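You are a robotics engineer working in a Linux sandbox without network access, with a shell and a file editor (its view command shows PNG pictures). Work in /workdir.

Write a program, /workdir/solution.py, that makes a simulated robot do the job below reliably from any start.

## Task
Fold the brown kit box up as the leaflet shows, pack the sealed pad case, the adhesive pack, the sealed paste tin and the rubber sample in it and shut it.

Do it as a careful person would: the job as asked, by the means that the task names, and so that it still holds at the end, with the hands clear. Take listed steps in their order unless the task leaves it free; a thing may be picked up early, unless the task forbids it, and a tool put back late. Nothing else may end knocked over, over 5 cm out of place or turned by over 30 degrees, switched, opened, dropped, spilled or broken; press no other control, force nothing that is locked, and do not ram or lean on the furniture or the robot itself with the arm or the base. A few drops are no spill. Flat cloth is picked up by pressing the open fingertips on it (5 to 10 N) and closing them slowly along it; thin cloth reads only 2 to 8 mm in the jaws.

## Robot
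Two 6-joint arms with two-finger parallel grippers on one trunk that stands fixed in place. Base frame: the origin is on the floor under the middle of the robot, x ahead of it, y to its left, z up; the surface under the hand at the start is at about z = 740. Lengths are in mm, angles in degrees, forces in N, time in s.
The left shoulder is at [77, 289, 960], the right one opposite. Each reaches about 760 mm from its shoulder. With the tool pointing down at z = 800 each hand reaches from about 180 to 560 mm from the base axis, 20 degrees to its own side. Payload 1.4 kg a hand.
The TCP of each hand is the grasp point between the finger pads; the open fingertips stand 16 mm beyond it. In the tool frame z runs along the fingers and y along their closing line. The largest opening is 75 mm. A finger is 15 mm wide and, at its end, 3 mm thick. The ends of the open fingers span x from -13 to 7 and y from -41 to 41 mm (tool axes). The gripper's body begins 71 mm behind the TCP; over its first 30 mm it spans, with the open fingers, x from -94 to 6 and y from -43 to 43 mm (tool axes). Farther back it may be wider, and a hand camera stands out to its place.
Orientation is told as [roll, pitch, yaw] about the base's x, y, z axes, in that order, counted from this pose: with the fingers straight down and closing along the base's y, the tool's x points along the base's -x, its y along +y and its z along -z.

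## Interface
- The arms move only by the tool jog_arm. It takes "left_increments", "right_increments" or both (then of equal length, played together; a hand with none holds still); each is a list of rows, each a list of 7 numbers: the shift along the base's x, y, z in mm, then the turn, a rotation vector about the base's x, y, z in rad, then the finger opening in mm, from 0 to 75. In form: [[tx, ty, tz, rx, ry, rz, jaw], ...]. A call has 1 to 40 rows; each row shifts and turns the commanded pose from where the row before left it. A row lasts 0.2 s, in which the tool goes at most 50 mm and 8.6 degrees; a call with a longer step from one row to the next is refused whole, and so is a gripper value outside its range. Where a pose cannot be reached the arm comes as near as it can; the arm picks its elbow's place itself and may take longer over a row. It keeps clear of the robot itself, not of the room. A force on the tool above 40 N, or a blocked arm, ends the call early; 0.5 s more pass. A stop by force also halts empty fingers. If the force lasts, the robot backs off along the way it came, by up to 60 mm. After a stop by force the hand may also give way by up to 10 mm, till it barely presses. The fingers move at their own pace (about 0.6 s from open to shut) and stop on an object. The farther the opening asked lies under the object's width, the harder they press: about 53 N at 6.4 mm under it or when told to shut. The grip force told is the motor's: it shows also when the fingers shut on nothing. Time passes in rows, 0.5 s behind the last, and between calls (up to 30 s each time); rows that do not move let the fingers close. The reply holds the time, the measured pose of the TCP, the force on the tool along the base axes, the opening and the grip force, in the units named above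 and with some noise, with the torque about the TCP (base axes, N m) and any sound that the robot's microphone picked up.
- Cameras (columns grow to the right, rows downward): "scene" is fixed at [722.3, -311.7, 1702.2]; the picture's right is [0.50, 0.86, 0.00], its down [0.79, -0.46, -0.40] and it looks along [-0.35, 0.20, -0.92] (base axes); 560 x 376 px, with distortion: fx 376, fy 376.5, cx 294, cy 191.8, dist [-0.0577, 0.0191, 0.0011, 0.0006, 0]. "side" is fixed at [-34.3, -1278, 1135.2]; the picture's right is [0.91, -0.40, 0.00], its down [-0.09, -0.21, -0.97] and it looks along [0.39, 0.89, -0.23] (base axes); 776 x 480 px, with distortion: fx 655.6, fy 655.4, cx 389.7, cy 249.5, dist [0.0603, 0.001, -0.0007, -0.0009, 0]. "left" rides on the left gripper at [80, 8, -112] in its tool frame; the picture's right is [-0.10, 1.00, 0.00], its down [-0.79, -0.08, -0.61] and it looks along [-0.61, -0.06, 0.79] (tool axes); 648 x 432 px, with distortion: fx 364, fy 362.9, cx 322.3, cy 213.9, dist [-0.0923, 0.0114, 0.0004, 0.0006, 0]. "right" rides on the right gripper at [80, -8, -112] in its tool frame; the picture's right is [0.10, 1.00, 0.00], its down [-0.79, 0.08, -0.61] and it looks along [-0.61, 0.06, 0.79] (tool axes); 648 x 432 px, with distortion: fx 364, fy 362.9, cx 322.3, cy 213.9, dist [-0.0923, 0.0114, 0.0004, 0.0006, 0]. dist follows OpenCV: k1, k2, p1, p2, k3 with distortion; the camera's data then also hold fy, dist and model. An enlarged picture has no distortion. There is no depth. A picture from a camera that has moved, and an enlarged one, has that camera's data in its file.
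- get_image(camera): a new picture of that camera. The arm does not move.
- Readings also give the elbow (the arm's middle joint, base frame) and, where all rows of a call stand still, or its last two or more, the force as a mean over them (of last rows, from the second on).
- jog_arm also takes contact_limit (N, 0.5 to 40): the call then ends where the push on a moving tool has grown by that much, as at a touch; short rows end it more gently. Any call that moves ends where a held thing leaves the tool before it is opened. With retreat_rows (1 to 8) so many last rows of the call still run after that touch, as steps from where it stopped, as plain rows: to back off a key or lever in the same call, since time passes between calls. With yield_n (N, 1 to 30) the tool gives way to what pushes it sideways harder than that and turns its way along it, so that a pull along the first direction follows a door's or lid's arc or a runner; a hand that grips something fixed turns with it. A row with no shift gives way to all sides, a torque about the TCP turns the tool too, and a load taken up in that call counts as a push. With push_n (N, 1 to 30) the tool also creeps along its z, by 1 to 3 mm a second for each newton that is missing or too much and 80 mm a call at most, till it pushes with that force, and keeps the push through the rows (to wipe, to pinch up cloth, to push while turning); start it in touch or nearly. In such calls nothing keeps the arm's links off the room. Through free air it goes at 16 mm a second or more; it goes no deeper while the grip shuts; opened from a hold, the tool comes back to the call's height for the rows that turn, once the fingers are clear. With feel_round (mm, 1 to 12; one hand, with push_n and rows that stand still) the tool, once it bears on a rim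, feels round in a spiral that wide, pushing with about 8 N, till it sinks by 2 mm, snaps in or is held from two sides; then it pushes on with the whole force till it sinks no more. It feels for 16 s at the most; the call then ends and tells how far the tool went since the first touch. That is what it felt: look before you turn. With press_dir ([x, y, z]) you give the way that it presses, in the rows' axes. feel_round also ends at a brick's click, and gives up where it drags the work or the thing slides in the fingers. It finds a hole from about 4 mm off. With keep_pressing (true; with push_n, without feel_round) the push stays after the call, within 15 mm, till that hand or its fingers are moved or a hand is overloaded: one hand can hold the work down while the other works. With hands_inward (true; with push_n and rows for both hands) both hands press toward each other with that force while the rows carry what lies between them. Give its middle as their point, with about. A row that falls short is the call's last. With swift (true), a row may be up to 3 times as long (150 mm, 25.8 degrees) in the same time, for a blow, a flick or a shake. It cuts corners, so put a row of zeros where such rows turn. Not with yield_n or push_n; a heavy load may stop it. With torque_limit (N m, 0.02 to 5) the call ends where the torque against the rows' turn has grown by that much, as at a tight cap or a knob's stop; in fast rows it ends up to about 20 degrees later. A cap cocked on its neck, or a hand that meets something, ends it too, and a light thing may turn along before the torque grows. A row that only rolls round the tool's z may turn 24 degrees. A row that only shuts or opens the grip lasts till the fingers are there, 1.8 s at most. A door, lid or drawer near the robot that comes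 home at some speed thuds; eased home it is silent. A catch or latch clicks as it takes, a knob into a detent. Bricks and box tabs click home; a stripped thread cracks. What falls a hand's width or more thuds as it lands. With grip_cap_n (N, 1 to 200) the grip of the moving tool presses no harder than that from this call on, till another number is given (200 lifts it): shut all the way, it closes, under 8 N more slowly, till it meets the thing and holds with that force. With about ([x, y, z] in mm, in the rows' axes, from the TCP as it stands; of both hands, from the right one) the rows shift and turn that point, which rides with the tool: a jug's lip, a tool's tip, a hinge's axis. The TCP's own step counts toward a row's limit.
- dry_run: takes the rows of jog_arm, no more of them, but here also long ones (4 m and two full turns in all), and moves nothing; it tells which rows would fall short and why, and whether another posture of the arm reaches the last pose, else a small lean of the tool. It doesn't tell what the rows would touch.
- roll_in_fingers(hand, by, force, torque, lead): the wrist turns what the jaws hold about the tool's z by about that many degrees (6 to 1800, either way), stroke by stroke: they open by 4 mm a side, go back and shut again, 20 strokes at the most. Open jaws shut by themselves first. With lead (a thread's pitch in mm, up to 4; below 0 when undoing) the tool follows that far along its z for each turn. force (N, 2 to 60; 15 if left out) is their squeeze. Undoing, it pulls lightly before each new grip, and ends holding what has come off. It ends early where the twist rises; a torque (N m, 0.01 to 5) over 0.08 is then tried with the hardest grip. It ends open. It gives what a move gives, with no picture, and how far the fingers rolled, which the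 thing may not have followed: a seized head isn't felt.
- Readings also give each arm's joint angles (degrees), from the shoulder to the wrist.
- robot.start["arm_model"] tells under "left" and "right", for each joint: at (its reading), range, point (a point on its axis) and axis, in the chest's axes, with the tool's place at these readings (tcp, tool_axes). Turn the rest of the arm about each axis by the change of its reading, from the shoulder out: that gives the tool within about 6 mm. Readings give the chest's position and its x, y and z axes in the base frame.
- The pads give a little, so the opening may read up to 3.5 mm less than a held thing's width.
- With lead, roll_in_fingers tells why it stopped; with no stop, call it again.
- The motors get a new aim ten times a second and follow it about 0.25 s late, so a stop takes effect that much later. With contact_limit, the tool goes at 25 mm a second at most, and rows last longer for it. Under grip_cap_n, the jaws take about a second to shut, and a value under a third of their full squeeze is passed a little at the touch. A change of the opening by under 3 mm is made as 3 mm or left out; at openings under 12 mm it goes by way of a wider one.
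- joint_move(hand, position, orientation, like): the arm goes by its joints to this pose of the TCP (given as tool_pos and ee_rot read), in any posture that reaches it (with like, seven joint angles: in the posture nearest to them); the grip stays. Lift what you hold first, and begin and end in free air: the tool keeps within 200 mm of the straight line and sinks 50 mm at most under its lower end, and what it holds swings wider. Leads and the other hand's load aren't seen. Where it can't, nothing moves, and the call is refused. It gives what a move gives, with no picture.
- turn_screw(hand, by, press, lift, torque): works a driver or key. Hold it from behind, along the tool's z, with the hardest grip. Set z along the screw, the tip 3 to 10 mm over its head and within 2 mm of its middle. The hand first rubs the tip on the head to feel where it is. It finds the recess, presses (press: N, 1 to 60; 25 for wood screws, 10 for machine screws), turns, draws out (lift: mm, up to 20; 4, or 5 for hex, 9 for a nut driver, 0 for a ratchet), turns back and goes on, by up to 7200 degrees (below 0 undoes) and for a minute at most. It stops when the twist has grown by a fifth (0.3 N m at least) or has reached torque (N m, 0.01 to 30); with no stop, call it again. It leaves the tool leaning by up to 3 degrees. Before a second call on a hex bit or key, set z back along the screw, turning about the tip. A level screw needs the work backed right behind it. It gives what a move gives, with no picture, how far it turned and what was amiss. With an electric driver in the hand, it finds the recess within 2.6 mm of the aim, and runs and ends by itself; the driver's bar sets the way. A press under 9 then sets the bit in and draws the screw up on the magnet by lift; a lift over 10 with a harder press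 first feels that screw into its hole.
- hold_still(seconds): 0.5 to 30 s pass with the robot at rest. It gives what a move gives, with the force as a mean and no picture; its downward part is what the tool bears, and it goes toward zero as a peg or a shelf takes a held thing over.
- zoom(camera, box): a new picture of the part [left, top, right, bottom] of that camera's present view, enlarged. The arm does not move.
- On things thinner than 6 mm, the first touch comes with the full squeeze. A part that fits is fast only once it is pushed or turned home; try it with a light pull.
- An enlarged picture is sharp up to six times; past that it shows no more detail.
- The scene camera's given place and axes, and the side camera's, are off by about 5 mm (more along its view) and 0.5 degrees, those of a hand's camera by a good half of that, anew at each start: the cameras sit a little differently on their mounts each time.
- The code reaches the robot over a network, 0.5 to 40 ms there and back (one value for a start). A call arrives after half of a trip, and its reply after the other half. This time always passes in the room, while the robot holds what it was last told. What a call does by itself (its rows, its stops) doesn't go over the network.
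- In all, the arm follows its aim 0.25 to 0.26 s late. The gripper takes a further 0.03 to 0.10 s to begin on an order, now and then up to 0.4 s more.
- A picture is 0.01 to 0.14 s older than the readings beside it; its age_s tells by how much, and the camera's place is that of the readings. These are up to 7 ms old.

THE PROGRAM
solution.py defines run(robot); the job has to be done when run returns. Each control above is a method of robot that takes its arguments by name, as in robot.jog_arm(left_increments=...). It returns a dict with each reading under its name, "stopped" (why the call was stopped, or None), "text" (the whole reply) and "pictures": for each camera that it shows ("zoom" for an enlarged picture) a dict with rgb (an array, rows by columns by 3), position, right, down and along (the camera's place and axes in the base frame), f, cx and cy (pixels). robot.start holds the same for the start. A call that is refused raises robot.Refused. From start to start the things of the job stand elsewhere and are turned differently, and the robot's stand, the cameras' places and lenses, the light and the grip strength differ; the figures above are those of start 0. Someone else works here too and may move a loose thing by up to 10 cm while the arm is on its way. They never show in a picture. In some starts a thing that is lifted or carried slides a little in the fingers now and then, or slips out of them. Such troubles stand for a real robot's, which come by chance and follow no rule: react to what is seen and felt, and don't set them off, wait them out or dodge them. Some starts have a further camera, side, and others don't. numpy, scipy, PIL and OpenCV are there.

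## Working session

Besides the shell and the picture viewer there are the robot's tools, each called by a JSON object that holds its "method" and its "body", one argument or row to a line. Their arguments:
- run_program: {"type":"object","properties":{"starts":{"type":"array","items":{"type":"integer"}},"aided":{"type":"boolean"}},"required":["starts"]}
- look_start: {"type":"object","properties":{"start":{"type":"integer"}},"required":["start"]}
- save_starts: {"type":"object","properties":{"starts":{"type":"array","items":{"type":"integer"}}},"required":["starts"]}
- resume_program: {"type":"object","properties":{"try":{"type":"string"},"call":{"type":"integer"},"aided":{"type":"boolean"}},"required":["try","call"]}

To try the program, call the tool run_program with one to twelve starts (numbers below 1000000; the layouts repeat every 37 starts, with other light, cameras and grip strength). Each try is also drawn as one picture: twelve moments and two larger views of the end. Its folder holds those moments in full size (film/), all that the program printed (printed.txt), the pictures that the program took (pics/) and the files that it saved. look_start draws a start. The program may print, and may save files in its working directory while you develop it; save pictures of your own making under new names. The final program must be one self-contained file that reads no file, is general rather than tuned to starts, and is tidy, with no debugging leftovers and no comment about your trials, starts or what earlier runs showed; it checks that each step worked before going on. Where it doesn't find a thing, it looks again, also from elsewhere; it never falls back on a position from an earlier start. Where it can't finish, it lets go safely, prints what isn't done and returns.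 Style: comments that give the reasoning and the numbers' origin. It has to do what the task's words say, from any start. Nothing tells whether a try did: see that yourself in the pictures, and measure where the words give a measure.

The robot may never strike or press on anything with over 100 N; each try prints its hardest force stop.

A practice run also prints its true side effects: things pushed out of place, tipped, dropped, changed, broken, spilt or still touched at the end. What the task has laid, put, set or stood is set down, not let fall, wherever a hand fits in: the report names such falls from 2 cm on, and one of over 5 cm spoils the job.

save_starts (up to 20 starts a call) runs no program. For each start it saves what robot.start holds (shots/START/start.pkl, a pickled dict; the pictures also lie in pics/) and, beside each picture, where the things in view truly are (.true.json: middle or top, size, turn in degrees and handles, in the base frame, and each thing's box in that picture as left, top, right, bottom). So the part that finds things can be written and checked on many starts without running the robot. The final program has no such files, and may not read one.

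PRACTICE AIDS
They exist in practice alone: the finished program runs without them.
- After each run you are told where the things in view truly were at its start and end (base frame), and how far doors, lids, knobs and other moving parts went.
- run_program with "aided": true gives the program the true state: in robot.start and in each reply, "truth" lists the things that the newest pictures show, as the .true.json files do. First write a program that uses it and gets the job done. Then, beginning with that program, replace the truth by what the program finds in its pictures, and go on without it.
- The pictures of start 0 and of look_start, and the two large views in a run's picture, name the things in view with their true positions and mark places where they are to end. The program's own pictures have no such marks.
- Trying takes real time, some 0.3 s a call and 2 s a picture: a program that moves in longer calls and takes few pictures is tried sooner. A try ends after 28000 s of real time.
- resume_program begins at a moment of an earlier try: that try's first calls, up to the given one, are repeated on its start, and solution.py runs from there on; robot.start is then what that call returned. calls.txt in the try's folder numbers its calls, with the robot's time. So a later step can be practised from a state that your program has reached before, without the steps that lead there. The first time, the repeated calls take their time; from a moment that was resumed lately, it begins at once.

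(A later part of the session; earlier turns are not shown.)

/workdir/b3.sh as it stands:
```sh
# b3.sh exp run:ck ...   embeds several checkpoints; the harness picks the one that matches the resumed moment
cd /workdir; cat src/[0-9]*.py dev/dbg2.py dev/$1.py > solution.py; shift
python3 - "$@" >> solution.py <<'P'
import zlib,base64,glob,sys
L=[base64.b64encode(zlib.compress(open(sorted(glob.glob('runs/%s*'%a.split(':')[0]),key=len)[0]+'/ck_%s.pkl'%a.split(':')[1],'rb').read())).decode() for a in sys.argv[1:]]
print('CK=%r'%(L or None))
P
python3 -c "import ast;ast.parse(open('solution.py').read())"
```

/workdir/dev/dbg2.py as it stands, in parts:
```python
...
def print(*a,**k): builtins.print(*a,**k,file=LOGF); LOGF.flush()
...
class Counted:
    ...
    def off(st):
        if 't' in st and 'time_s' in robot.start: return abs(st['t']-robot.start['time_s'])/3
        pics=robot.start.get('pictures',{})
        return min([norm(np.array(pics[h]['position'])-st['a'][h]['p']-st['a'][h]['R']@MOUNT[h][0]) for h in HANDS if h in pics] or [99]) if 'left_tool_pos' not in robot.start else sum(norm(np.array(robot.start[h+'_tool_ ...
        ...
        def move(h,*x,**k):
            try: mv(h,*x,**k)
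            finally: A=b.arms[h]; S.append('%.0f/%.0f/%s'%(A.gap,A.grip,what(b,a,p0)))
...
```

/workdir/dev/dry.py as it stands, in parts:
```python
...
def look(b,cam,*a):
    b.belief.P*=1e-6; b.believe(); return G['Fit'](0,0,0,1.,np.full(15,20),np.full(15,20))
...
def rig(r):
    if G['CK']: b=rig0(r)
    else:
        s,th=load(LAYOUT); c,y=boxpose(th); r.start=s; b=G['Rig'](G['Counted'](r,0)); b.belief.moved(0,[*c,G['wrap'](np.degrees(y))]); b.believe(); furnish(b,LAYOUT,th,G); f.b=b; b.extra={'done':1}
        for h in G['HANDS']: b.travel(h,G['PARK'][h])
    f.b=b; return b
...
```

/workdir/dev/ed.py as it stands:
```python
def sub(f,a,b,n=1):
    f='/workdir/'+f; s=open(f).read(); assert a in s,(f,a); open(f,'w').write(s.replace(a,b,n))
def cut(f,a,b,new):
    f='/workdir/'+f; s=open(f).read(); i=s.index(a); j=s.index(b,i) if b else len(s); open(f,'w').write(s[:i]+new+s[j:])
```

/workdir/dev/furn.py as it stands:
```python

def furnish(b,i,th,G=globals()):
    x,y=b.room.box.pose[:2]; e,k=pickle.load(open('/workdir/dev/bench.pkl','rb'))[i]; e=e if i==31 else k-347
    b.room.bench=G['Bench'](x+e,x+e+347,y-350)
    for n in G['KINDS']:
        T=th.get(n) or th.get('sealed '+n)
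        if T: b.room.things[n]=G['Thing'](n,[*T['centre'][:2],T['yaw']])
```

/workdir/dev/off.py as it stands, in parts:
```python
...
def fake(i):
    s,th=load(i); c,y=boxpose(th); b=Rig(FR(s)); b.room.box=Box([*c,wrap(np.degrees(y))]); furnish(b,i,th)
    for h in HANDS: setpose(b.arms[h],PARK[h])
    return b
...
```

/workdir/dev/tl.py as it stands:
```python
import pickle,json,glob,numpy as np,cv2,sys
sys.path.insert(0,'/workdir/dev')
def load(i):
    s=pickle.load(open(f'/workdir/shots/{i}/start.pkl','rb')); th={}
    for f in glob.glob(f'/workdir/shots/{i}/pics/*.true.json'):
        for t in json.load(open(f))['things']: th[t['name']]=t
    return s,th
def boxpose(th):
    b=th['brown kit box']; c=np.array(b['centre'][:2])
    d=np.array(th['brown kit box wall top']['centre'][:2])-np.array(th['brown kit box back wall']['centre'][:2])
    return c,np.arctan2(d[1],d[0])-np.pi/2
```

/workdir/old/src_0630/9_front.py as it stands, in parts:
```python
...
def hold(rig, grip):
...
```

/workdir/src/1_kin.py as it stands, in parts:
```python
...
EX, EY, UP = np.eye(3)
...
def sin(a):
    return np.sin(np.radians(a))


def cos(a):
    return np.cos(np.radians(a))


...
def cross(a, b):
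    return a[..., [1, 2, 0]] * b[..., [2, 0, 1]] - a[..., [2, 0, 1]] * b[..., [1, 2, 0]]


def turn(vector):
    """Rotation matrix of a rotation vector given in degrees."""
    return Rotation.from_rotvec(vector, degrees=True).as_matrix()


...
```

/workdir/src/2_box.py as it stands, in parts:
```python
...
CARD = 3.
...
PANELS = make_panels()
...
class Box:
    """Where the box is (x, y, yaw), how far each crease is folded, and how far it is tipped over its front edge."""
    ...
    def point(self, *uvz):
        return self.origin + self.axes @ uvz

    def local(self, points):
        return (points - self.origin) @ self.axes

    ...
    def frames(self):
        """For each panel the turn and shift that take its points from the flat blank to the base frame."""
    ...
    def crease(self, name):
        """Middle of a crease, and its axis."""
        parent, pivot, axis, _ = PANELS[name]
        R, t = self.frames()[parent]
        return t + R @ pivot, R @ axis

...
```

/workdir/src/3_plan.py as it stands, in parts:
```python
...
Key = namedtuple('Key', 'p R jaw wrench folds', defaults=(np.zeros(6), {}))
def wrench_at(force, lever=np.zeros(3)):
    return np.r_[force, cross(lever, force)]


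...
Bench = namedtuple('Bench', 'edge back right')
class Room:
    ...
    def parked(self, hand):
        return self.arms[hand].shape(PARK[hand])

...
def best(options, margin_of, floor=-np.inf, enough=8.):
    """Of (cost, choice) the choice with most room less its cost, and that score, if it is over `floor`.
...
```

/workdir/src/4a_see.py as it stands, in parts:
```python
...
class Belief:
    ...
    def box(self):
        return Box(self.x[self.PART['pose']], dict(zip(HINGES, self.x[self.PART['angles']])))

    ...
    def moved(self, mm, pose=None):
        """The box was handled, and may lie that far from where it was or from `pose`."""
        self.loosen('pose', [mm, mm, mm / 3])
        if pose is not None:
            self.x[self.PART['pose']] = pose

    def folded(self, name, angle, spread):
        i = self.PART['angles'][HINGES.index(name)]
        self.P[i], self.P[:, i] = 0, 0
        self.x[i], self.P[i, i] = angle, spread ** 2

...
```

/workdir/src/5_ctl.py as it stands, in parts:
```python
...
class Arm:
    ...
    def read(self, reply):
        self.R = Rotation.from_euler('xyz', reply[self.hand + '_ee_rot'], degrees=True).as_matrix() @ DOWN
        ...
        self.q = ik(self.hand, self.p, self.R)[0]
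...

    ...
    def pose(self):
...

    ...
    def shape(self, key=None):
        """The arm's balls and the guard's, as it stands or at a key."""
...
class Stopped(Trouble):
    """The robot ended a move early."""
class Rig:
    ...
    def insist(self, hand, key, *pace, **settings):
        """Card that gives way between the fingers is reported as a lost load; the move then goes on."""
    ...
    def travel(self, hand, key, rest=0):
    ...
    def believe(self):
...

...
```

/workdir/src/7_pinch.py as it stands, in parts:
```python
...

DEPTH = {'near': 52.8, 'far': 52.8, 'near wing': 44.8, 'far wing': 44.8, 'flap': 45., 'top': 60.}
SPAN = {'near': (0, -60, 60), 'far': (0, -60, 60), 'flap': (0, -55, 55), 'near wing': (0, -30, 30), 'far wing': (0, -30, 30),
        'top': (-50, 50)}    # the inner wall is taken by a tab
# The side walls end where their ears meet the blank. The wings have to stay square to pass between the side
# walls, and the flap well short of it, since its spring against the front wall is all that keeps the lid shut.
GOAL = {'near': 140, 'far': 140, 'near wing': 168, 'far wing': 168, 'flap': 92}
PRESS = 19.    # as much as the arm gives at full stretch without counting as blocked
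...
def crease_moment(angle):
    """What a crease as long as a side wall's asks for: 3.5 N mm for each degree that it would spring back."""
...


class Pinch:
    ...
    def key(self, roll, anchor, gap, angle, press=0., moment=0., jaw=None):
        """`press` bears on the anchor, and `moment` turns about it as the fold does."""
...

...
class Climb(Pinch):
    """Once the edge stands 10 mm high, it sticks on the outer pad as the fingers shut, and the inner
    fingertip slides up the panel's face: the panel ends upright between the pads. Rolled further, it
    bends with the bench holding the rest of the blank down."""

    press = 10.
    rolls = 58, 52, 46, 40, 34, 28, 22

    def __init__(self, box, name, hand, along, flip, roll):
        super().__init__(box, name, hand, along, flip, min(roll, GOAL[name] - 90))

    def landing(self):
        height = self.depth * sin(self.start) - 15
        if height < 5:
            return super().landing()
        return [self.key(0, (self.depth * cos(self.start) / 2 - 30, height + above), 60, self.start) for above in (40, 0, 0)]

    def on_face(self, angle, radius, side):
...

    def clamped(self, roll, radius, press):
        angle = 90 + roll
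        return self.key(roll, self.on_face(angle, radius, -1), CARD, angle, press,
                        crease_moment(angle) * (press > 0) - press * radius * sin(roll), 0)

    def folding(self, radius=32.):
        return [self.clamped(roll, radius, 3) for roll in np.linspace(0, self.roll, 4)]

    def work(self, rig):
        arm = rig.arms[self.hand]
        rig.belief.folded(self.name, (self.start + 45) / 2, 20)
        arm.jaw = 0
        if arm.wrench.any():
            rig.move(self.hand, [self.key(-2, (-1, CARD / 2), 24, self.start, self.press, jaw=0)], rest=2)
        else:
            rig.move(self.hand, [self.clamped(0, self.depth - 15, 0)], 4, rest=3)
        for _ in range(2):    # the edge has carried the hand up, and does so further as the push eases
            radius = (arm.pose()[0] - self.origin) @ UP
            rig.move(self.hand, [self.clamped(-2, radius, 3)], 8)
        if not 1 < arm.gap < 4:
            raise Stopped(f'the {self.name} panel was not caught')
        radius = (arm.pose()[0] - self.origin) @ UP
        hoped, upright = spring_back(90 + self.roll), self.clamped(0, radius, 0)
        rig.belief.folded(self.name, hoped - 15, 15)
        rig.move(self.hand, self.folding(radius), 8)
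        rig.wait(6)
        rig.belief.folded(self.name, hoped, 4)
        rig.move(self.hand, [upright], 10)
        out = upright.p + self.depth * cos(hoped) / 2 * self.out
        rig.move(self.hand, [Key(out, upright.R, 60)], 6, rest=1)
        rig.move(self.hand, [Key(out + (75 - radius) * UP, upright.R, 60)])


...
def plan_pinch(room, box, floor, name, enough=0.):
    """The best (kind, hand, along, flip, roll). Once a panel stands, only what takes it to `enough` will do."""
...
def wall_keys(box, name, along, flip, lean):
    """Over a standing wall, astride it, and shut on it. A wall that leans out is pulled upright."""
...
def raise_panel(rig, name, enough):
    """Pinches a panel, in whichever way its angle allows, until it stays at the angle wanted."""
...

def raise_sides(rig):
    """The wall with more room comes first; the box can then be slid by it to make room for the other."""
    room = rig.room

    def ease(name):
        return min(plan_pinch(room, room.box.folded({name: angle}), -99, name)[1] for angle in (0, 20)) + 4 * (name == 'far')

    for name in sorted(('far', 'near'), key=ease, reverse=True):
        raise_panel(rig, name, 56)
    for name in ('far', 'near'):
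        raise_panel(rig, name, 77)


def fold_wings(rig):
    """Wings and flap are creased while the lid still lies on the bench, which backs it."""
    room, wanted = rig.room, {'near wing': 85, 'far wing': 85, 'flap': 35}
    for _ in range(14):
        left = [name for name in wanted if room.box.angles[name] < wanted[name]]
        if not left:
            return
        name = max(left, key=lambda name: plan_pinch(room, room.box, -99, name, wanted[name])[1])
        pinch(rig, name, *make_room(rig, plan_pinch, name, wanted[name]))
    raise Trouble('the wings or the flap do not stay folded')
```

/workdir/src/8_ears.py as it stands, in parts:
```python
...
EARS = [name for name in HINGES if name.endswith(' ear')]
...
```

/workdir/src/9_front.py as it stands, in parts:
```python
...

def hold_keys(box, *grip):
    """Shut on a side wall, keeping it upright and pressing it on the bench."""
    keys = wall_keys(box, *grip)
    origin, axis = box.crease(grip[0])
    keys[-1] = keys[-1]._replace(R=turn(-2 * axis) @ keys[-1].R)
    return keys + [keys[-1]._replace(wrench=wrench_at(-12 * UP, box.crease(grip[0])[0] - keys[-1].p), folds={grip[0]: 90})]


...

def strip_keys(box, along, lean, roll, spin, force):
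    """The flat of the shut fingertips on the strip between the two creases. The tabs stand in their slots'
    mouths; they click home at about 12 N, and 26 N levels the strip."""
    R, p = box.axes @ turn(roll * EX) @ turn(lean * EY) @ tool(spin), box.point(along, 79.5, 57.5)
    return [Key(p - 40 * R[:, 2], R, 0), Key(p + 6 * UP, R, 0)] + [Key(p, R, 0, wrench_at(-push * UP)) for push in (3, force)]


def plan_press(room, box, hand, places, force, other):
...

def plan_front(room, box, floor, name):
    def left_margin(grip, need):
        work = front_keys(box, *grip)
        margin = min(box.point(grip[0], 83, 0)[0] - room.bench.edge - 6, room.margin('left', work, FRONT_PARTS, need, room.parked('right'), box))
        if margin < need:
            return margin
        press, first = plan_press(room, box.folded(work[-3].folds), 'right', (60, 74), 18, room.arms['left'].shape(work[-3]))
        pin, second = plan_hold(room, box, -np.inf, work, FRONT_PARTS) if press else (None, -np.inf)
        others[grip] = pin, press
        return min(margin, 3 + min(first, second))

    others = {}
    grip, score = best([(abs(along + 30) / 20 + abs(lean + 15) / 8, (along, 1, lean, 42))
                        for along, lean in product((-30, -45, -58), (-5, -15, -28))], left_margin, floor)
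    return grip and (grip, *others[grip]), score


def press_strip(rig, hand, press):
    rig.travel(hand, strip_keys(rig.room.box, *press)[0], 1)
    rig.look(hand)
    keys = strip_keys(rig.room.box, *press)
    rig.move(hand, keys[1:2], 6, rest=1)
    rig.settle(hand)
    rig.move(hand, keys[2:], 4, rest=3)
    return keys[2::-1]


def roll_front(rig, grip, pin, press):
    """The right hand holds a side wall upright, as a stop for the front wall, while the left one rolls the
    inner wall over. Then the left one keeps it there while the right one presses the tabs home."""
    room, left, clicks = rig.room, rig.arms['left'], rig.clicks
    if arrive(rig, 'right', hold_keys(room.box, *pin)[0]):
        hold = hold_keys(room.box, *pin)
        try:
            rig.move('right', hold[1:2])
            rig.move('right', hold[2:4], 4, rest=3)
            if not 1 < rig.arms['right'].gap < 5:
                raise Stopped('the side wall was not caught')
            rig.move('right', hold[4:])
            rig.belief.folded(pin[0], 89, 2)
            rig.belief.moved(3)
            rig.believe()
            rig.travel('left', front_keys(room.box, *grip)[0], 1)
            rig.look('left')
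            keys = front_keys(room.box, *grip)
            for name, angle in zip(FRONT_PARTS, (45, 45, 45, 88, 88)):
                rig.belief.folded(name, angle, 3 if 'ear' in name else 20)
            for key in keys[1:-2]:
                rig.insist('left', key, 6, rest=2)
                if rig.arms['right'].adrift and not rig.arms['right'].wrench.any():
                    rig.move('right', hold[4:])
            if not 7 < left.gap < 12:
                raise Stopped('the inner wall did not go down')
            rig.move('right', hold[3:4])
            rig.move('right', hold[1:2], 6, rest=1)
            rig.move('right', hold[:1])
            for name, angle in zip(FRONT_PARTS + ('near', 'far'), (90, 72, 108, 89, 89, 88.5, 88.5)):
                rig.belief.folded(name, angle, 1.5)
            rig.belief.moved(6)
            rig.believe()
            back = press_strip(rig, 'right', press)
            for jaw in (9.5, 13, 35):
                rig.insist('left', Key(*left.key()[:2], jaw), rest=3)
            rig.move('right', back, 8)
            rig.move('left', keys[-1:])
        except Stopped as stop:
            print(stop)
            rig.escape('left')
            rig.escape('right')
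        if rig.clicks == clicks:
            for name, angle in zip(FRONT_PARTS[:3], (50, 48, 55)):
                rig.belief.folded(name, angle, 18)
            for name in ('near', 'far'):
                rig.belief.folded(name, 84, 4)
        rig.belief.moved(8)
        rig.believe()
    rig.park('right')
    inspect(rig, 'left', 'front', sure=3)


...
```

```bash
cd /workdir
python3 - <<'E'
exec(open('/workdir/dev/ed.py').read())
f='src/7_pinch.py'
sub(f,"""# The side walls end where their ears meet the blank. The wings""","""# The side walls and the wings""")
sub(f,"""# The side walls and the wings have to stay square to pass between the side
# walls, and the flap well short of it,""","""# The side walls and the wings have to stay square, and the flap well short of it,
#""")
sub(f,"GOAL = {'near': 140, 'far': 140,","GOAL = {'near': 149, 'far': 149,")
sub(f,"rolls = 58, 52, 46, 40, 34, 28, 22\n\n    def __init__","rolls = 59, 56, 52, 46, 40, 34, 28, 22\n\n    def __init__")
sub(f,"""        angle = 90 + roll
        return self.key(roll, self.on_face(angle, radius, -1), CARD, angle, press,
                        crease_moment(angle) * (press > 0) - press * radius * sin(roll), 0)
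""","""        \"\"\"From 135 degrees on a side wall's ears bear on the blank and bend back, at 30 N mm a degree.\"\"\"
        angle = 90 + roll
        ears = 30 * max(angle - 135, 0) * (self.name in SIDES)
        press += ears / 60
        return self.key(roll, self.on_face(angle, radius, -1), CARD, angle, press,
                        crease_moment(angle) * (press > 0) + ears - press * radius * sin(roll), 0)
""")
sub(f,"for roll in np.linspace(0, self.roll, 4)]","for roll in np.linspace(0, self.roll, 5)]")
sub(f,"""        rig.belief.folded(self.name, hoped, 4)
        rig.move(self.hand, [upright], 10)
""","""        rig.belief.folded(self.name, hoped, 4)
        if self.name in SIDES and self.roll > 50:
            for ear in self.touch[-2:]:
                rig.belief.folded(ear, 100 - 2 * self.roll, 7)
        rig.move(self.hand, [self.clamped(self.roll / 2, radius, 3), upright], 10)
""")
sub(f,"DEPTH = {","SIDES = 'near', 'far'\nDEPTH = {")
cut(f,"def raise_sides","def fold_wings",'''def raise_sides(rig):
    """The wall with more room comes first; the box can then be slid by it to make room for the other. The
    far wall has to stay square by itself. For the near one the wrist seldom rolls that far, so it is held later."""
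    room = rig.room

    def ease(name):
        return min(plan_pinch(room, room.box.folded({name: angle}), -99, name)[1] for angle in (0, 20)) + 4 * (name == 'far')

    for name in sorted(SIDES, key=ease, reverse=True):
        raise_panel(rig, name, 56)
    raise_panel(rig, 'far', 85)
    raise_panel(rig, 'near', 63)


''')
E
grep -n "square" -A1 src/7_pinch.py | head; cat dev/dry.py
```

```text
11:# The side walls and the wings have to stay square, and the flap well short of it,
12-# since its spring against the front wall is all that keeps the lid shut.
--
311:    far wall has to stay square by itself. For the near one the wrist seldom rolls that far, so it is held later."""
312-    room = rig.room
# runs solution.py against a purely kinematic stand-in:  dry.py [layouts]
import runpy,numpy as np,sys,os,time
os.makedirs('/tmp/dry',exist_ok=True); os.chdir('/tmp/dry')
G=runpy.run_path('/workdir/solution.py')['run'].__globals__
exec(open('/workdir/dev/tl.py').read())
exec(open('/workdir/dev/furn.py').read())
class Fake:
    Refused=KeyboardInterrupt
    def __init__(s): s.start={}; s.b=None; s.t=0; s.w=2.2
    def rep(s):
        d={'stopped':None,'time_s':s.t}
        for h,a in s.b.arms.items():
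            p,R=G['fk'](h,a.goal)[:2]; d[h+'_tool_pos']=p-R@G['TIP']; d[h+'_ee_rot']=G['Rotation'].from_matrix(R@G['DOWN'].T).as_euler('xyz',degrees=True); d[h+'_finger_gap']=(a.jaw+3*(a.jaw<7)) if a.jaw else s.w; d[h+'_grip_force']=0
            d[h+'_contact_force']=[0,0,0]; d[h+'_joint angles']=[0]*7
        s.b.clicks+=1
        return d
    def jog_arm(s,**k): s.t+=.5+.2*max(len(v) for n,v in k.items() if 'incr' in n); return s.rep()
    def joint_move(s,**k): return s.rep()
    def hold_still(s,seconds): s.t+=seconds; return s.rep()
def look(b,cam,*a):
    b.belief.P*=1e-6; b.believe(); return G['Fit'](0,0,0,1.,np.full(15,20),np.full(15,20))
rig0=G['rig']
def rig(r):
    if G['CK']: b=rig0(r)
    else:
        s,th=load(LAYOUT); c,y=boxpose(th); r.start=s; b=G['Rig'](G['Counted'](r,0)); b.belief.moved(0,[*c,G['wrap'](np.degrees(y))]); b.believe(); furnish(b,LAYOUT,th,G); f.b=b; b.extra={'done':1}
        for h in G['HANDS']: b.travel(h,G['PARK'][h])
    f.b=b; return b
c0=G['carry']
def carry(b,thing,hand,tilt,width,*a):
    f.w=width
    try: return c0(b,thing,hand,tilt,width,*a)
    finally: f.w=2.2
def attempt(b,step):
    try: step(b)
    except G['Trouble'] as e: return e
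G.update(rig=rig,carry=carry,attempt=attempt,hinges=lambda b,now=False:dict(b.room.box.angles),ck=lambda b,n:None,zoom_at=lambda *a:None,dump=lambda:None,spot=lambda b,p,names=():set(names)&set(b.room.things),tthing=lambda b,n:0)
G['Rig'].look=look; G['Rig'].picture=G['Rig'].glance=lambda *a:None
lw=G['Lift'].work
def work(s,b): lw(s,b); b.belief.folded(s.name,15,3)
G['Lift'].work=work
for LAYOUT in map(int,sys.argv[1:] or [16]):
    G['LOGF']=open('log%d.txt'%LAYOUT,'w'); print(LAYOUT,end=' '); t=time.time(); f=Fake(); G['run'](f); print('   cpu %.0f sim %.0f'%(time.time()-t,f.t),flush=True)
```

```bash
cd /workdir; python3 - <<'E'
exec(open('/workdir/dev/ed.py').read())
f='src/9_front.py'
cut(f,"def hold_keys","def strip_keys",'''# The near wall leans out, which lifts its ear above the front wall. There the ear would jam under the inner
# wall by friction, so the right hand keeps the near wall upright while the left one works.

FRONT_PARTS = 'front', 'top', 'inner', 'near front ear', 'far front ear'


def hold_keys(box, *grip):
    """Shut on the near wall, keeping it upright and pressing it on the bench."""
    keys = wall_keys(box, 'near', *grip)
    origin, axis = box.crease('near')
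    keys[-1] = keys[-1]._replace(R=turn(axis) @ keys[-1].R)
    return keys + [keys[-1]._replace(wrench=wrench_at(-12 * UP, origin - keys[-1].p), folds={'near': 90})]


def plan_hold(room, box, work):
    """The best way for the right hand to hold the box while the left one goes through `work`."""
    def margin_of(grip, need):
        keys = hold_keys(box, *grip)
        margin = min(box.crease('near')[0][0] - room.bench.edge - 6, room.margin('right', keys, ['near'], need, room.parked('left'), box))
        if margin < need:
            return margin
        return min(margin, room.margin('left', work, FRONT_PARTS, need, room.arms['right'].shape(keys[-1]), box))

    return best([(abs(along) / 25 + abs(lean) / 10, (along, flip, lean))
                 for along, flip, lean in product((0, -25, -50), (1, -1), (0, 20, 35))], margin_of)


class Roll:
    """The left hand's inner fingertip on the inner wall, `radius` from its crease. It pushes with `force`
    and pulls `outward` along the card. Where no gap is given, the outer finger is on the front wall, and
    pushes that `inward`. The tip's corner and the arm's bending put the touch 3 mm ahead of the tip."""

    def __init__(self, box, along, lean):
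        self.box, self.along, self.lean = box, along, lean
        self.start = [box.angles[name] for name in FRONT_PARTS[:3]]

    def key(self, front, top, inner, radius, roll, gap, force, outward=0., inward=0., off=3.):
        u, v = self.box.axes[:, 0], self.box.axes[:, 1]
        folds = {'front': front, 'top': top, 'inner': inner}
        R, t = self.box.folded(folds).frames()['inner']
        tip = t + R @ [self.along, PANELS['inner'].pivot[1] + radius, -off * min(1, (270 - front - top - inner) / 60)]
        turned = turn(-roll * u) @ turn(self.lean * v)
        y, z = turned @ v, -turned @ UP
        gap = (88 - self.box.local(tip)[1]) / cos(roll) if gap is None else gap
        return Key(tip + gap / 2 * y, np.stack([cross(y, z), y, z], 1), gap,
                   wrench_at(R @ [0, outward, force], -gap / 2 * y) + wrench_at(-inward * v, gap / 2 * y), folds)

    def lag(self, arm, key):
        """How far the inner fingertip is short of its place at this key, across the card."""
        p, R = arm.pose()
        return (key.p - key.jaw / 2 * key.R[:, 1] - p + arm.gap / 2 * R[:, 1]) @ self.box.folded(key.folds).frames()['inner'][0][:, 2]

    def raising(self):
        """The shut fingers go under the lifted edge and carry it round; the front wall has the longer lever and
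        rises first. After a try that failed the card stands already, and they only come up to it."""
        def level(out, height, push=0.):
            return self.key(*self.start, 0, 42, 0, 0)._replace(p=self.box.point(self.along, out, height), wrench=wrench_at(push * (UP - v)))

        v, (front, top, inner) = self.box.axes[:, 1], self.start
        if front + top + inner > 110:
            return ([self.key(*self.start, 30, 20, 0, 0, off=off) for off in (45, 5)]
                    + [self.key(angle, top, inner, 30, 20, 0, 2.5) for angle in ((front + 88) / 2, 88)])
        (_, foot, under), (_, edge, high) = (self.box.local(self.key(*self.start, radius, 42, 0, 0, off=0).p) for radius in (7, 50))
        edge, under = max(edge, foot + 10), max(under, 9)
        low = np.clip(high - 9, 4, under)
        bent = max(top + inner - 2, 28)
        rows = [(12, bent + 2, 4, 10, 42, 0, 3.2, .5, .5, 2), (30, bent, 2, 10, 42, 0, 4.5, .5, 0, 2),
                (55, bent, 2, 10, 42, 0, 4, .3, 0, 2), (85, bent, 2, 10, 42, 15, 3.5, 0, 0, 1)]
        return ([level(edge + 45, 65), level(edge + 14, low + 2), level(edge - 4, low), level(foot + 2, under, 2)]
                + [self.key(*row) for row in rows if row[0] > front + 5])

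    def rolling(self):
        """Of two creases in a row, the one that gives first takes all the bend. The top one has to, so the
        fingertip stays close to it until it is square. It then goes out, for the lever that the tabs need
        to scrape over the floor."""
        #       front top inner radius roll gap force outward inward
        rows = [(89, 40, 5, 18, 38, 36, 5, .5), (89, 60, 7, 20, 32, 38, 7.5), (89, 85, 9, 22, 24, None, 8, 0, 2),
                (89, 85, 10, 40, 20, None, 3, 2, 4), (89, 92, 25, 40, 10, None, 6, 1, 3), (89, 90, 50, 40, 0, None, 5.5, 2.5, 4),
                (89, 88, 72, 41, 0, None, 5, 3, 6)]
        return [row for row in rows if row[1] + row[2] > sum(self.start[1:]) + 10]

    def closing(self):
        keys = [self.key(89, 78, 100, 42, 0, None, 6, 3, 7)]
        shut = keys[0]._replace(jaw=4, wrench=wrench_at(-self.box.axes[:, 1] - 6 * UP))
        free = Key(shut.p, shut.R, 35, folds=shut.folds)
        return keys + [shut, free, free._replace(p=free.p + 70 * UP)]

    def keys(self):
        return self.raising() + [self.key(*row) for row in self.rolling()] + self.closing()

    def work(self, rig):
        """Where the card does not give, the push grows by 2 N at a time."""
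        arm = rig.arms['left']
        for key in self.raising()[1:]:
            rig.insist('left', key, 6, rest=2)
        for row in self.rolling():
            for extra in range(0, 9, 2):
                key = self.key(*row[:6], row[6] + extra, *row[7:])
                rig.insist('left', key, 6, rest=2)
                if self.lag(arm, key) < 3 + row[3] / 15:
                    break
            else:
                raise Stopped('the inner wall does not give')
        for key in self.closing()[:2]:
            rig.insist('left', key, 6, rest=3)
        if not 6 < arm.gap < 11:
            raise Stopped('the inner wall did not go down')


''')
cut(f,"def plan_front","def press_strip",'''def plan_front(room, box, floor, name):
    def left_margin(grip, need):
        work = Roll(box, *grip).keys()
        margin = min(box.point(grip[0], 83, 0)[0] - room.bench.edge - 6, room.margin('left', work, FRONT_PARTS, need, room.parked('right'), box))
        if margin < need:
            return margin
        press, first = plan_press(room, box.folded(work[-3].folds), 'right', (60, 74), 18, room.arms['left'].shape(work[-3]))
        pin, second = plan_hold(room, box, work) if press else (None, -np.inf)
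        others[grip] = pin, press
        return min(margin, 3 + min(first, second))

    others = {}
    grip, score = best([(abs(along + 30) / 20 + abs(lean + 15) / 8, (along, lean))
                        for along, lean in product((-15, -30, -45, -58), (-5, -15, -28))], left_margin, floor)
    return grip and (grip, *others[grip]), score


''')
cut(f,"            rig.belief.folded(pin[0], 89, 2)","            rig.move('right', hold[3:4])",'''            rig.belief.folded('near', 89, 2)
            rig.belief.moved(3)
            rig.believe()
            rig.travel('left', Roll(room.box, *grip).raising()[0], 1)
            rig.look('left')
            roll = Roll(room.box, *grip)
            for name, angle in zip(FRONT_PARTS, (45, 45, 45, 88, 88)):
                rig.belief.folded(name, angle, 3 if 'ear' in name else 20)
            roll.work(rig)
''')
sub(f,"rig.move('left', keys[-1:])","rig.move('left', roll.closing()[-1:])")
sub(f,"""            for name in ('near', 'far'):
                rig.belief.folded(name, 84, 4)
""","""            for name in SIDES:
                rig.belief.folded(name, sides[name], 3)
""")
sub(f,"room, left, clicks = rig.room, rig.arms['left'], rig.clicks","room, left, clicks, sides = rig.room, rig.arms['left'], rig.clicks, rig.room.box.angles")
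E
cat > /tmp/pf.py <<'E'
exec(open('/workdir/dev/off.py').read())
b=fake(33); room=b.room; room.things={}; room.bench=Bench(200,900,-900)
A={'near':72,'far':88,'top':16,**{e:85 for e in EARS}}
for yaw in (0,-12,10):
  print('yaw',yaw)
  for y in (-60,-110,-160,-210,-260):
    out=[]
    for x in (340,380,420,460,500):
        p,s=plan_front(room,Box([x,y,yaw],A),-np.inf,'')
        out.append('%5.1f %s'%(s,' '.join(','.join(map(str,q[:3])) for q in p[:2])) if p else '-')
    print(y,' | '.join('%-26s'%o for o in out),flush=True)
E
time python3 /tmp/pf.py
```

```text
yaw 0
-60 -                          | -                          | -                          | -                          | -                         
-110 -                          | -                          | -                          | -                          | -                         
-160 -                          | -                          | -                          | -                          | -                         
-210 -                          | -                          | -                          | -                          | -                         
-260 -                          | -                          | -                          | -                          | -                         
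yaw -12
-60 -                          | -                          | -                          | -                          | -                         
-110 -                          | -                          | -                          | -                          | -                         
-160 -                          | -                          | -                          | -                          | -                         
-210 -                          | -                          | -                          | -                          | -                         
-260 -                          | -                          | -                          | -                          | -                         
yaw 10
-60 -                          | -                          | -                          | -                          | -                         
-110 -                          | -                          | -                          | -                          | -                         
-160 -                          | -                          | -                          | -                          | -                         
-210 -                          | -                          | -                          | -                          | -                         
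-260 -                          | -                          | -                          | -                          | -                         
real	1m48.680s
user	1m48.406s
sys	0m0.161s
```

```bash
cd /workdir; cat > /tmp/pf2.py <<'E'
exec(open('/workdir/dev/off.py').read())
b=fake(33); room=b.room; room.things={}; room.bench=Bench(200,900,-900)
A={'near':72,'far':88,'top':16,**{e:85 for e in EARS}}
box=Box([400,-160,0],A)
def why(): return {k:round(v) for k,v in room.why.items() if v<8}
for grip in ((-30,-15),(0,-5),(30,-5)):
  work=Roll(box,*grip).keys()
  print(grip,room.margin('left',work,FRONT_PARTS,-99,room.parked('right'),box),why())
  print(plan_press(room, box.folded(work[-3].folds), 'right', (60, 74), 18, room.arms['left'].shape(work[-3])))
  for g in product((0,-50),(1,-1),(0,20,35)):
    keys=hold_keys(box,*g); room.margin('right',keys,['near'],-99,room.parked('left'),box); w=why()
    room.margin('left',work,FRONT_PARTS,-99,room.arms['right'].shape(keys[-1]),box); print('  ',g,w,why())
E
time python3 /tmp/pf2.py
```

```text
(-30, -15) 15.711584117218795 {}
((74, 10, 10, -90, 18), np.float64(4.726433114186108))
   (0, 1, 0) {} {'guard': -88, 'arm': -35}
   (0, 1, 20) {'near front ear': -13} {'guard': -106, 'arm': -67}
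   (0, 1, 35) {'near': 6, 'near front ear': -23} {'guard': -116, 'arm': -56}
   (0, -1, 0) {'joints': 7} {'guard': -57, 'arm': -36}
   (0, -1, 20) {'joints': -21} {'guard': -85, 'arm': -37}
   (0, -1, 35) {'joints': -43} {'guard': -122, 'arm': -76}
   (-50, 1, 0) {} {'guard': -49, 'arm': -22}
   (-50, 1, 20) {} {'guard': -102, 'arm': -49}
   (-50, 1, 35) {'near': -8, 'near front ear': -2} {'guard': -113, 'arm': -73}
   (-50, -1, 0) {'near back ear': 2} {'guard': -30, 'arm': -1}
   (-50, -1, 20) {'joints': -2} {'guard': -53, 'arm': -27}
   (-50, -1, 35) {'joints': -28} {'guard': -92, 'arm': -45}
(0, -5) -13.0 {'reach': -5, 'joints': -13}
(None, -inf)
   (0, 1, 0) {} {'reach': -5, 'joints': -13, 'guard': -81, 'arm': -36}
   (0, 1, 20) {'near front ear': -13} {'reach': -5, 'joints': -13, 'guard': -101, 'arm': -56}
   (0, 1, 35) {'near': 6, 'near front ear': -23} {'reach': -5, 'joints': -13, 'guard': -103, 'arm': -56}
   (0, -1, 0) {'joints': 7} {'reach': -5, 'joints': -13, 'guard': -88, 'arm': -50}
   (0, -1, 20) {'joints': -21} {'reach': -5, 'joints': -13, 'guard': -71, 'arm': -35}
   (0, -1, 35) {'joints': -43} {'reach': -5, 'joints': -13, 'guard': -108, 'arm': -47}
   (-50, 1, 0) {} {'reach': -5, 'joints': -13, 'guard': -30, 'arm': 1}
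   (-50, 1, 20) {} {'reach': -5, 'joints': -13, 'guard': -92, 'arm': -36}
   (-50, 1, 35) {'near': -8, 'near front ear': -2} {'reach': -5, 'joints': -13, 'guard': -111, 'arm': -57}
   (-50, -1, 0) {'near back ear': 2} {'reach': -5, 'joints': -13, 'guard': -55, 'arm': -13}
   (-50, -1, 20) {'joints': -2} {'reach': -5, 'joints': -13, 'guard': -81, 'arm': -41}
   (-50, -1, 35) {'joints': -28} {'reach': -5, 'joints': -13, 'guard': -60, 'arm': -15}
(30, -5) -26.009274691670043 {'reach': -26, 'joints': -13}
(None, -inf)
   (0, 1, 0) {} {'reach': -26, 'joints': -13, 'guard': -66, 'arm': -27}
   (0, 1, 20) {'near front ear': -13} {'reach': -26, 'joints': -13, 'guard': -104, 'arm': -47}
   (0, 1, 35) {'near': 6, 'near front ear': -23} {'reach': -26, 'joints': -13, 'guard': -109, 'arm': -39}
   (0, -1, 0) {'joints': 7} {'reach': -26, 'joints': -13, 'guard': -75, 'arm': -35}
   (0, -1, 20) {'joints': -21} {'reach': -26, 'joints': -13, 'guard': -66, 'arm': -26}
   (0, -1, 35) {'joints': -43} {'reach': -26, 'joints': -13, 'guard': -94, 'arm': -34}
   (-50, 1, 0) {} {'reach': -26, 'joints': -13, 'guard': -15}
   (-50, 1, 20) {} {'reach': -26, 'joints': -13, 'guard': -78, 'arm': -22}
   (-50, 1, 35) {'near': -8, 'near front ear': -2} {'reach': -26, 'joints': -13, 'guard': -105, 'arm': -46}
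   (-50, -1, 0) {'near back ear': 2} {'reach': -26, 'joints': -13, 'guard': -37, 'arm': 2}
   (-50, -1, 20) {'joints': -2} {'reach': -26, 'joints': -13, 'guard': -68, 'arm': -30}
   (-50, -1, 35) {'joints': -28} {'reach': -26, 'joints': -13, 'guard': -57, 'arm': -7}
real	0m2.778s
user	0m2.843s
sys	0m0.099s
```

```bash
cd /workdir; sed -i 's/product((0, -25, -50), (1, -1), (0, 20, 35))/product((0, -25, -50), (1, -1), (0, -15, -30))/' src/9_front.py; sed -i 's/(0,20,35)/(-15,-30)/; s/((-30,-15),(0,-5),(30,-5))/((-30,-15),)/' /tmp/pf2.py; python3 /tmp/pf2.py; time python3 /tmp/pf.py
```

```text
(-30, -15) 15.711584117218795 {}
((74, 10, 10, -90, 18), np.float64(4.726433114186108))
   (0, 1, -15) {} {'guard': -47, 'arm': -26}
   (0, 1, -30) {} {'guard': -4, 'arm': -8}
   (0, -1, -15) {'near back ear': 1} {'guard': -41, 'arm': -4}
   (0, -1, -30) {'near back ear': -19} {'guard': -27}
   (-50, 1, -15) {} {'guard': -3, 'arm': 6}
   (-50, 1, -30) {} {}
   (-50, -1, -15) {'near back ear': -12} {'guard': -12}
   (-50, -1, -30) {'near back ear': -17} {}
yaw 0
-60 -                          |   0.0 -30,-15 -25,1,-30    |   4.4 -30,-28 -50,1,-30    | -                          | -                         
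-110 -                          |   6.4 -30,-15 -25,1,-30    |   5.2 -45,-15 -50,1,-30    |   4.6 -58,-15 -50,1,-30    | -                         
-160 -                          |   7.0 -30,-15 -25,1,-30    |   6.4 -30,-15 -25,1,-30    |   4.6 -58,-15 -50,1,-30    |   2.4 -45,-28 -50,1,-30   
-210 -                          |   7.0 -30,-15 -25,1,-30    |   4.6 -15,-28 -25,1,-30    |   3.6 -45,-28 -50,1,-30    | -                         
-260 -                          | -                          | -                          | -                          | -                         
yaw -12
-60 -                          |   5.2 -45,-15 -50,1,-30    |   4.4 -30,-28 -50,1,-30    | -                          | -                         
-110 -                          |   5.2 -45,-15 -50,1,-30    |   4.6 -58,-15 -50,1,-30    |   3.6 -45,-28 -50,1,-30    | -                         
-160 -                          |   7.0 -30,-15 -25,1,-30    |   5.2 -45,-15 -50,1,-30    |   5.2 -45,-15 -50,1,-30    | -                         
-210 -                          |   7.0 -30,-15 -25,1,-30    |   4.6 -15,-28 -25,1,-30    |   4.4 -30,-28 -50,1,-30    |   2.8 -58,-28 -50,1,-30   
-260 -                          |   4.4 -30,-28 -50,1,-30    |   3.0 -58,-28 -50,1,-30    | -                          | -                         
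yaw 10
-60 -                          | -                          | -                          |  -1.3 -58,-15 -50,1,-30    | -                         
-110 -                          | -                          |   4.1 -30,-15 -25,1,-30    |   4.6 -58,-15 -50,1,-30    | -                         
-160 -                          | -                          |   4.6 -15,-28 -25,1,-30    |   4.4 -30,-28 -50,1,-30    |   3.3 -45,-28 -50,1,-30   
-210 -                          | -                          |   3.7 -15,-28 -25,1,-30    |  -2.2 -58,-28 -25,1,-30    | -                         
-260 -                          | -                          | -                          | -                          | -                         
real	1m40.938s
user	1m40.974s
sys	0m0.093s
```

```bash
cd /workdir; sh b3.sh f1; (python3 dev/dry.py $(seq 0 2 36) > /tmp/dryA.txt 2>&1 &) ; (python3 dev/dry.py $(seq 1 2 36) > /tmp/dryB.txt 2>&1 &); sleep 240; cat /tmp/dryA.txt /tmp/dryB.txt | cut -c1-200
```

```text
0 DONE front=90 top=90 inner=90 back=87 lid=88 flap=75 near=90 nfe=90 nbe=94 nw=88 far=90 ffe=90 fbe=94 fw=90
   cpu 60 sim 795
2 DONE front=90 top=90 inner=90 back=87 lid=88 flap=75 near=90 nfe=90 nbe=94 nw=88 far=90 ffe=90 fbe=94 fw=85
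   cpu 29 sim 782
4 STOP raise the side walls no room for the hands (near)
   cpu 3 sim 52
6 DONE front=90 top=90 inner=90 back=87 lid=88 flap=75 near=90 nfe=90 nbe=94 nw=90 far=90 ffe=90 fbe=94 fw=90
   cpu 30 sim 781
8 DONE front=90 top=90 inner=90 back=87 lid=88 flap=75 near=90 nfe=90 nbe=94 nw=90 far=90 ffe=90 fbe=94 fw=90
   cpu 31 sim 797
10 DONE front=90 top=90 inner=90 back=87 lid=88 flap=75 near=90 nfe=90 nbe=94 nw=88 far=90 ffe=90 fbe=94 fw=90
   cpu 45 sim 785
1 STOP raise the side walls no room for the hands (far)
   cpu 8 sim 120
3 DONE front=90 top=90 inner=90 back=87 lid=88 flap=75 near=90 nfe=90 nbe=94 nw=90 far=90 ffe=90 fbe=94 fw=90
   cpu 53 sim 789
5 DONE front=90 top=90 inner=90 back=87 lid=88 flap=75 near=90 nfe=90 nbe=94 nw=90 far=90 ffe=90 fbe=94 fw=90
   cpu 38 sim 791
7 DONE front=90 top=90 inner=90 back=87 lid=88 flap=75 near=90 nfe=90 nbe=94 nw=88 far=90 ffe=90 fbe=94 fw=90
   cpu 35 sim 756
9 DONE front=90 top=90 inner=90 back=87 lid=88 flap=75 near=90 nfe=90 nbe=94 nw=90 far=90 ffe=90 fbe=94 fw=88
   cpu 31 sim 741
11 DONE front=90 top=90 inner=90 back=87 lid=88 flap=75 near=90 nfe=90 nbe=94 nw=88 far=90 ffe=90 fbe=94 fw=90
   cpu 41 sim 766
13 STOP pack the four things the adhesive pack is out of reach
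   cpu 33 sim 631
```

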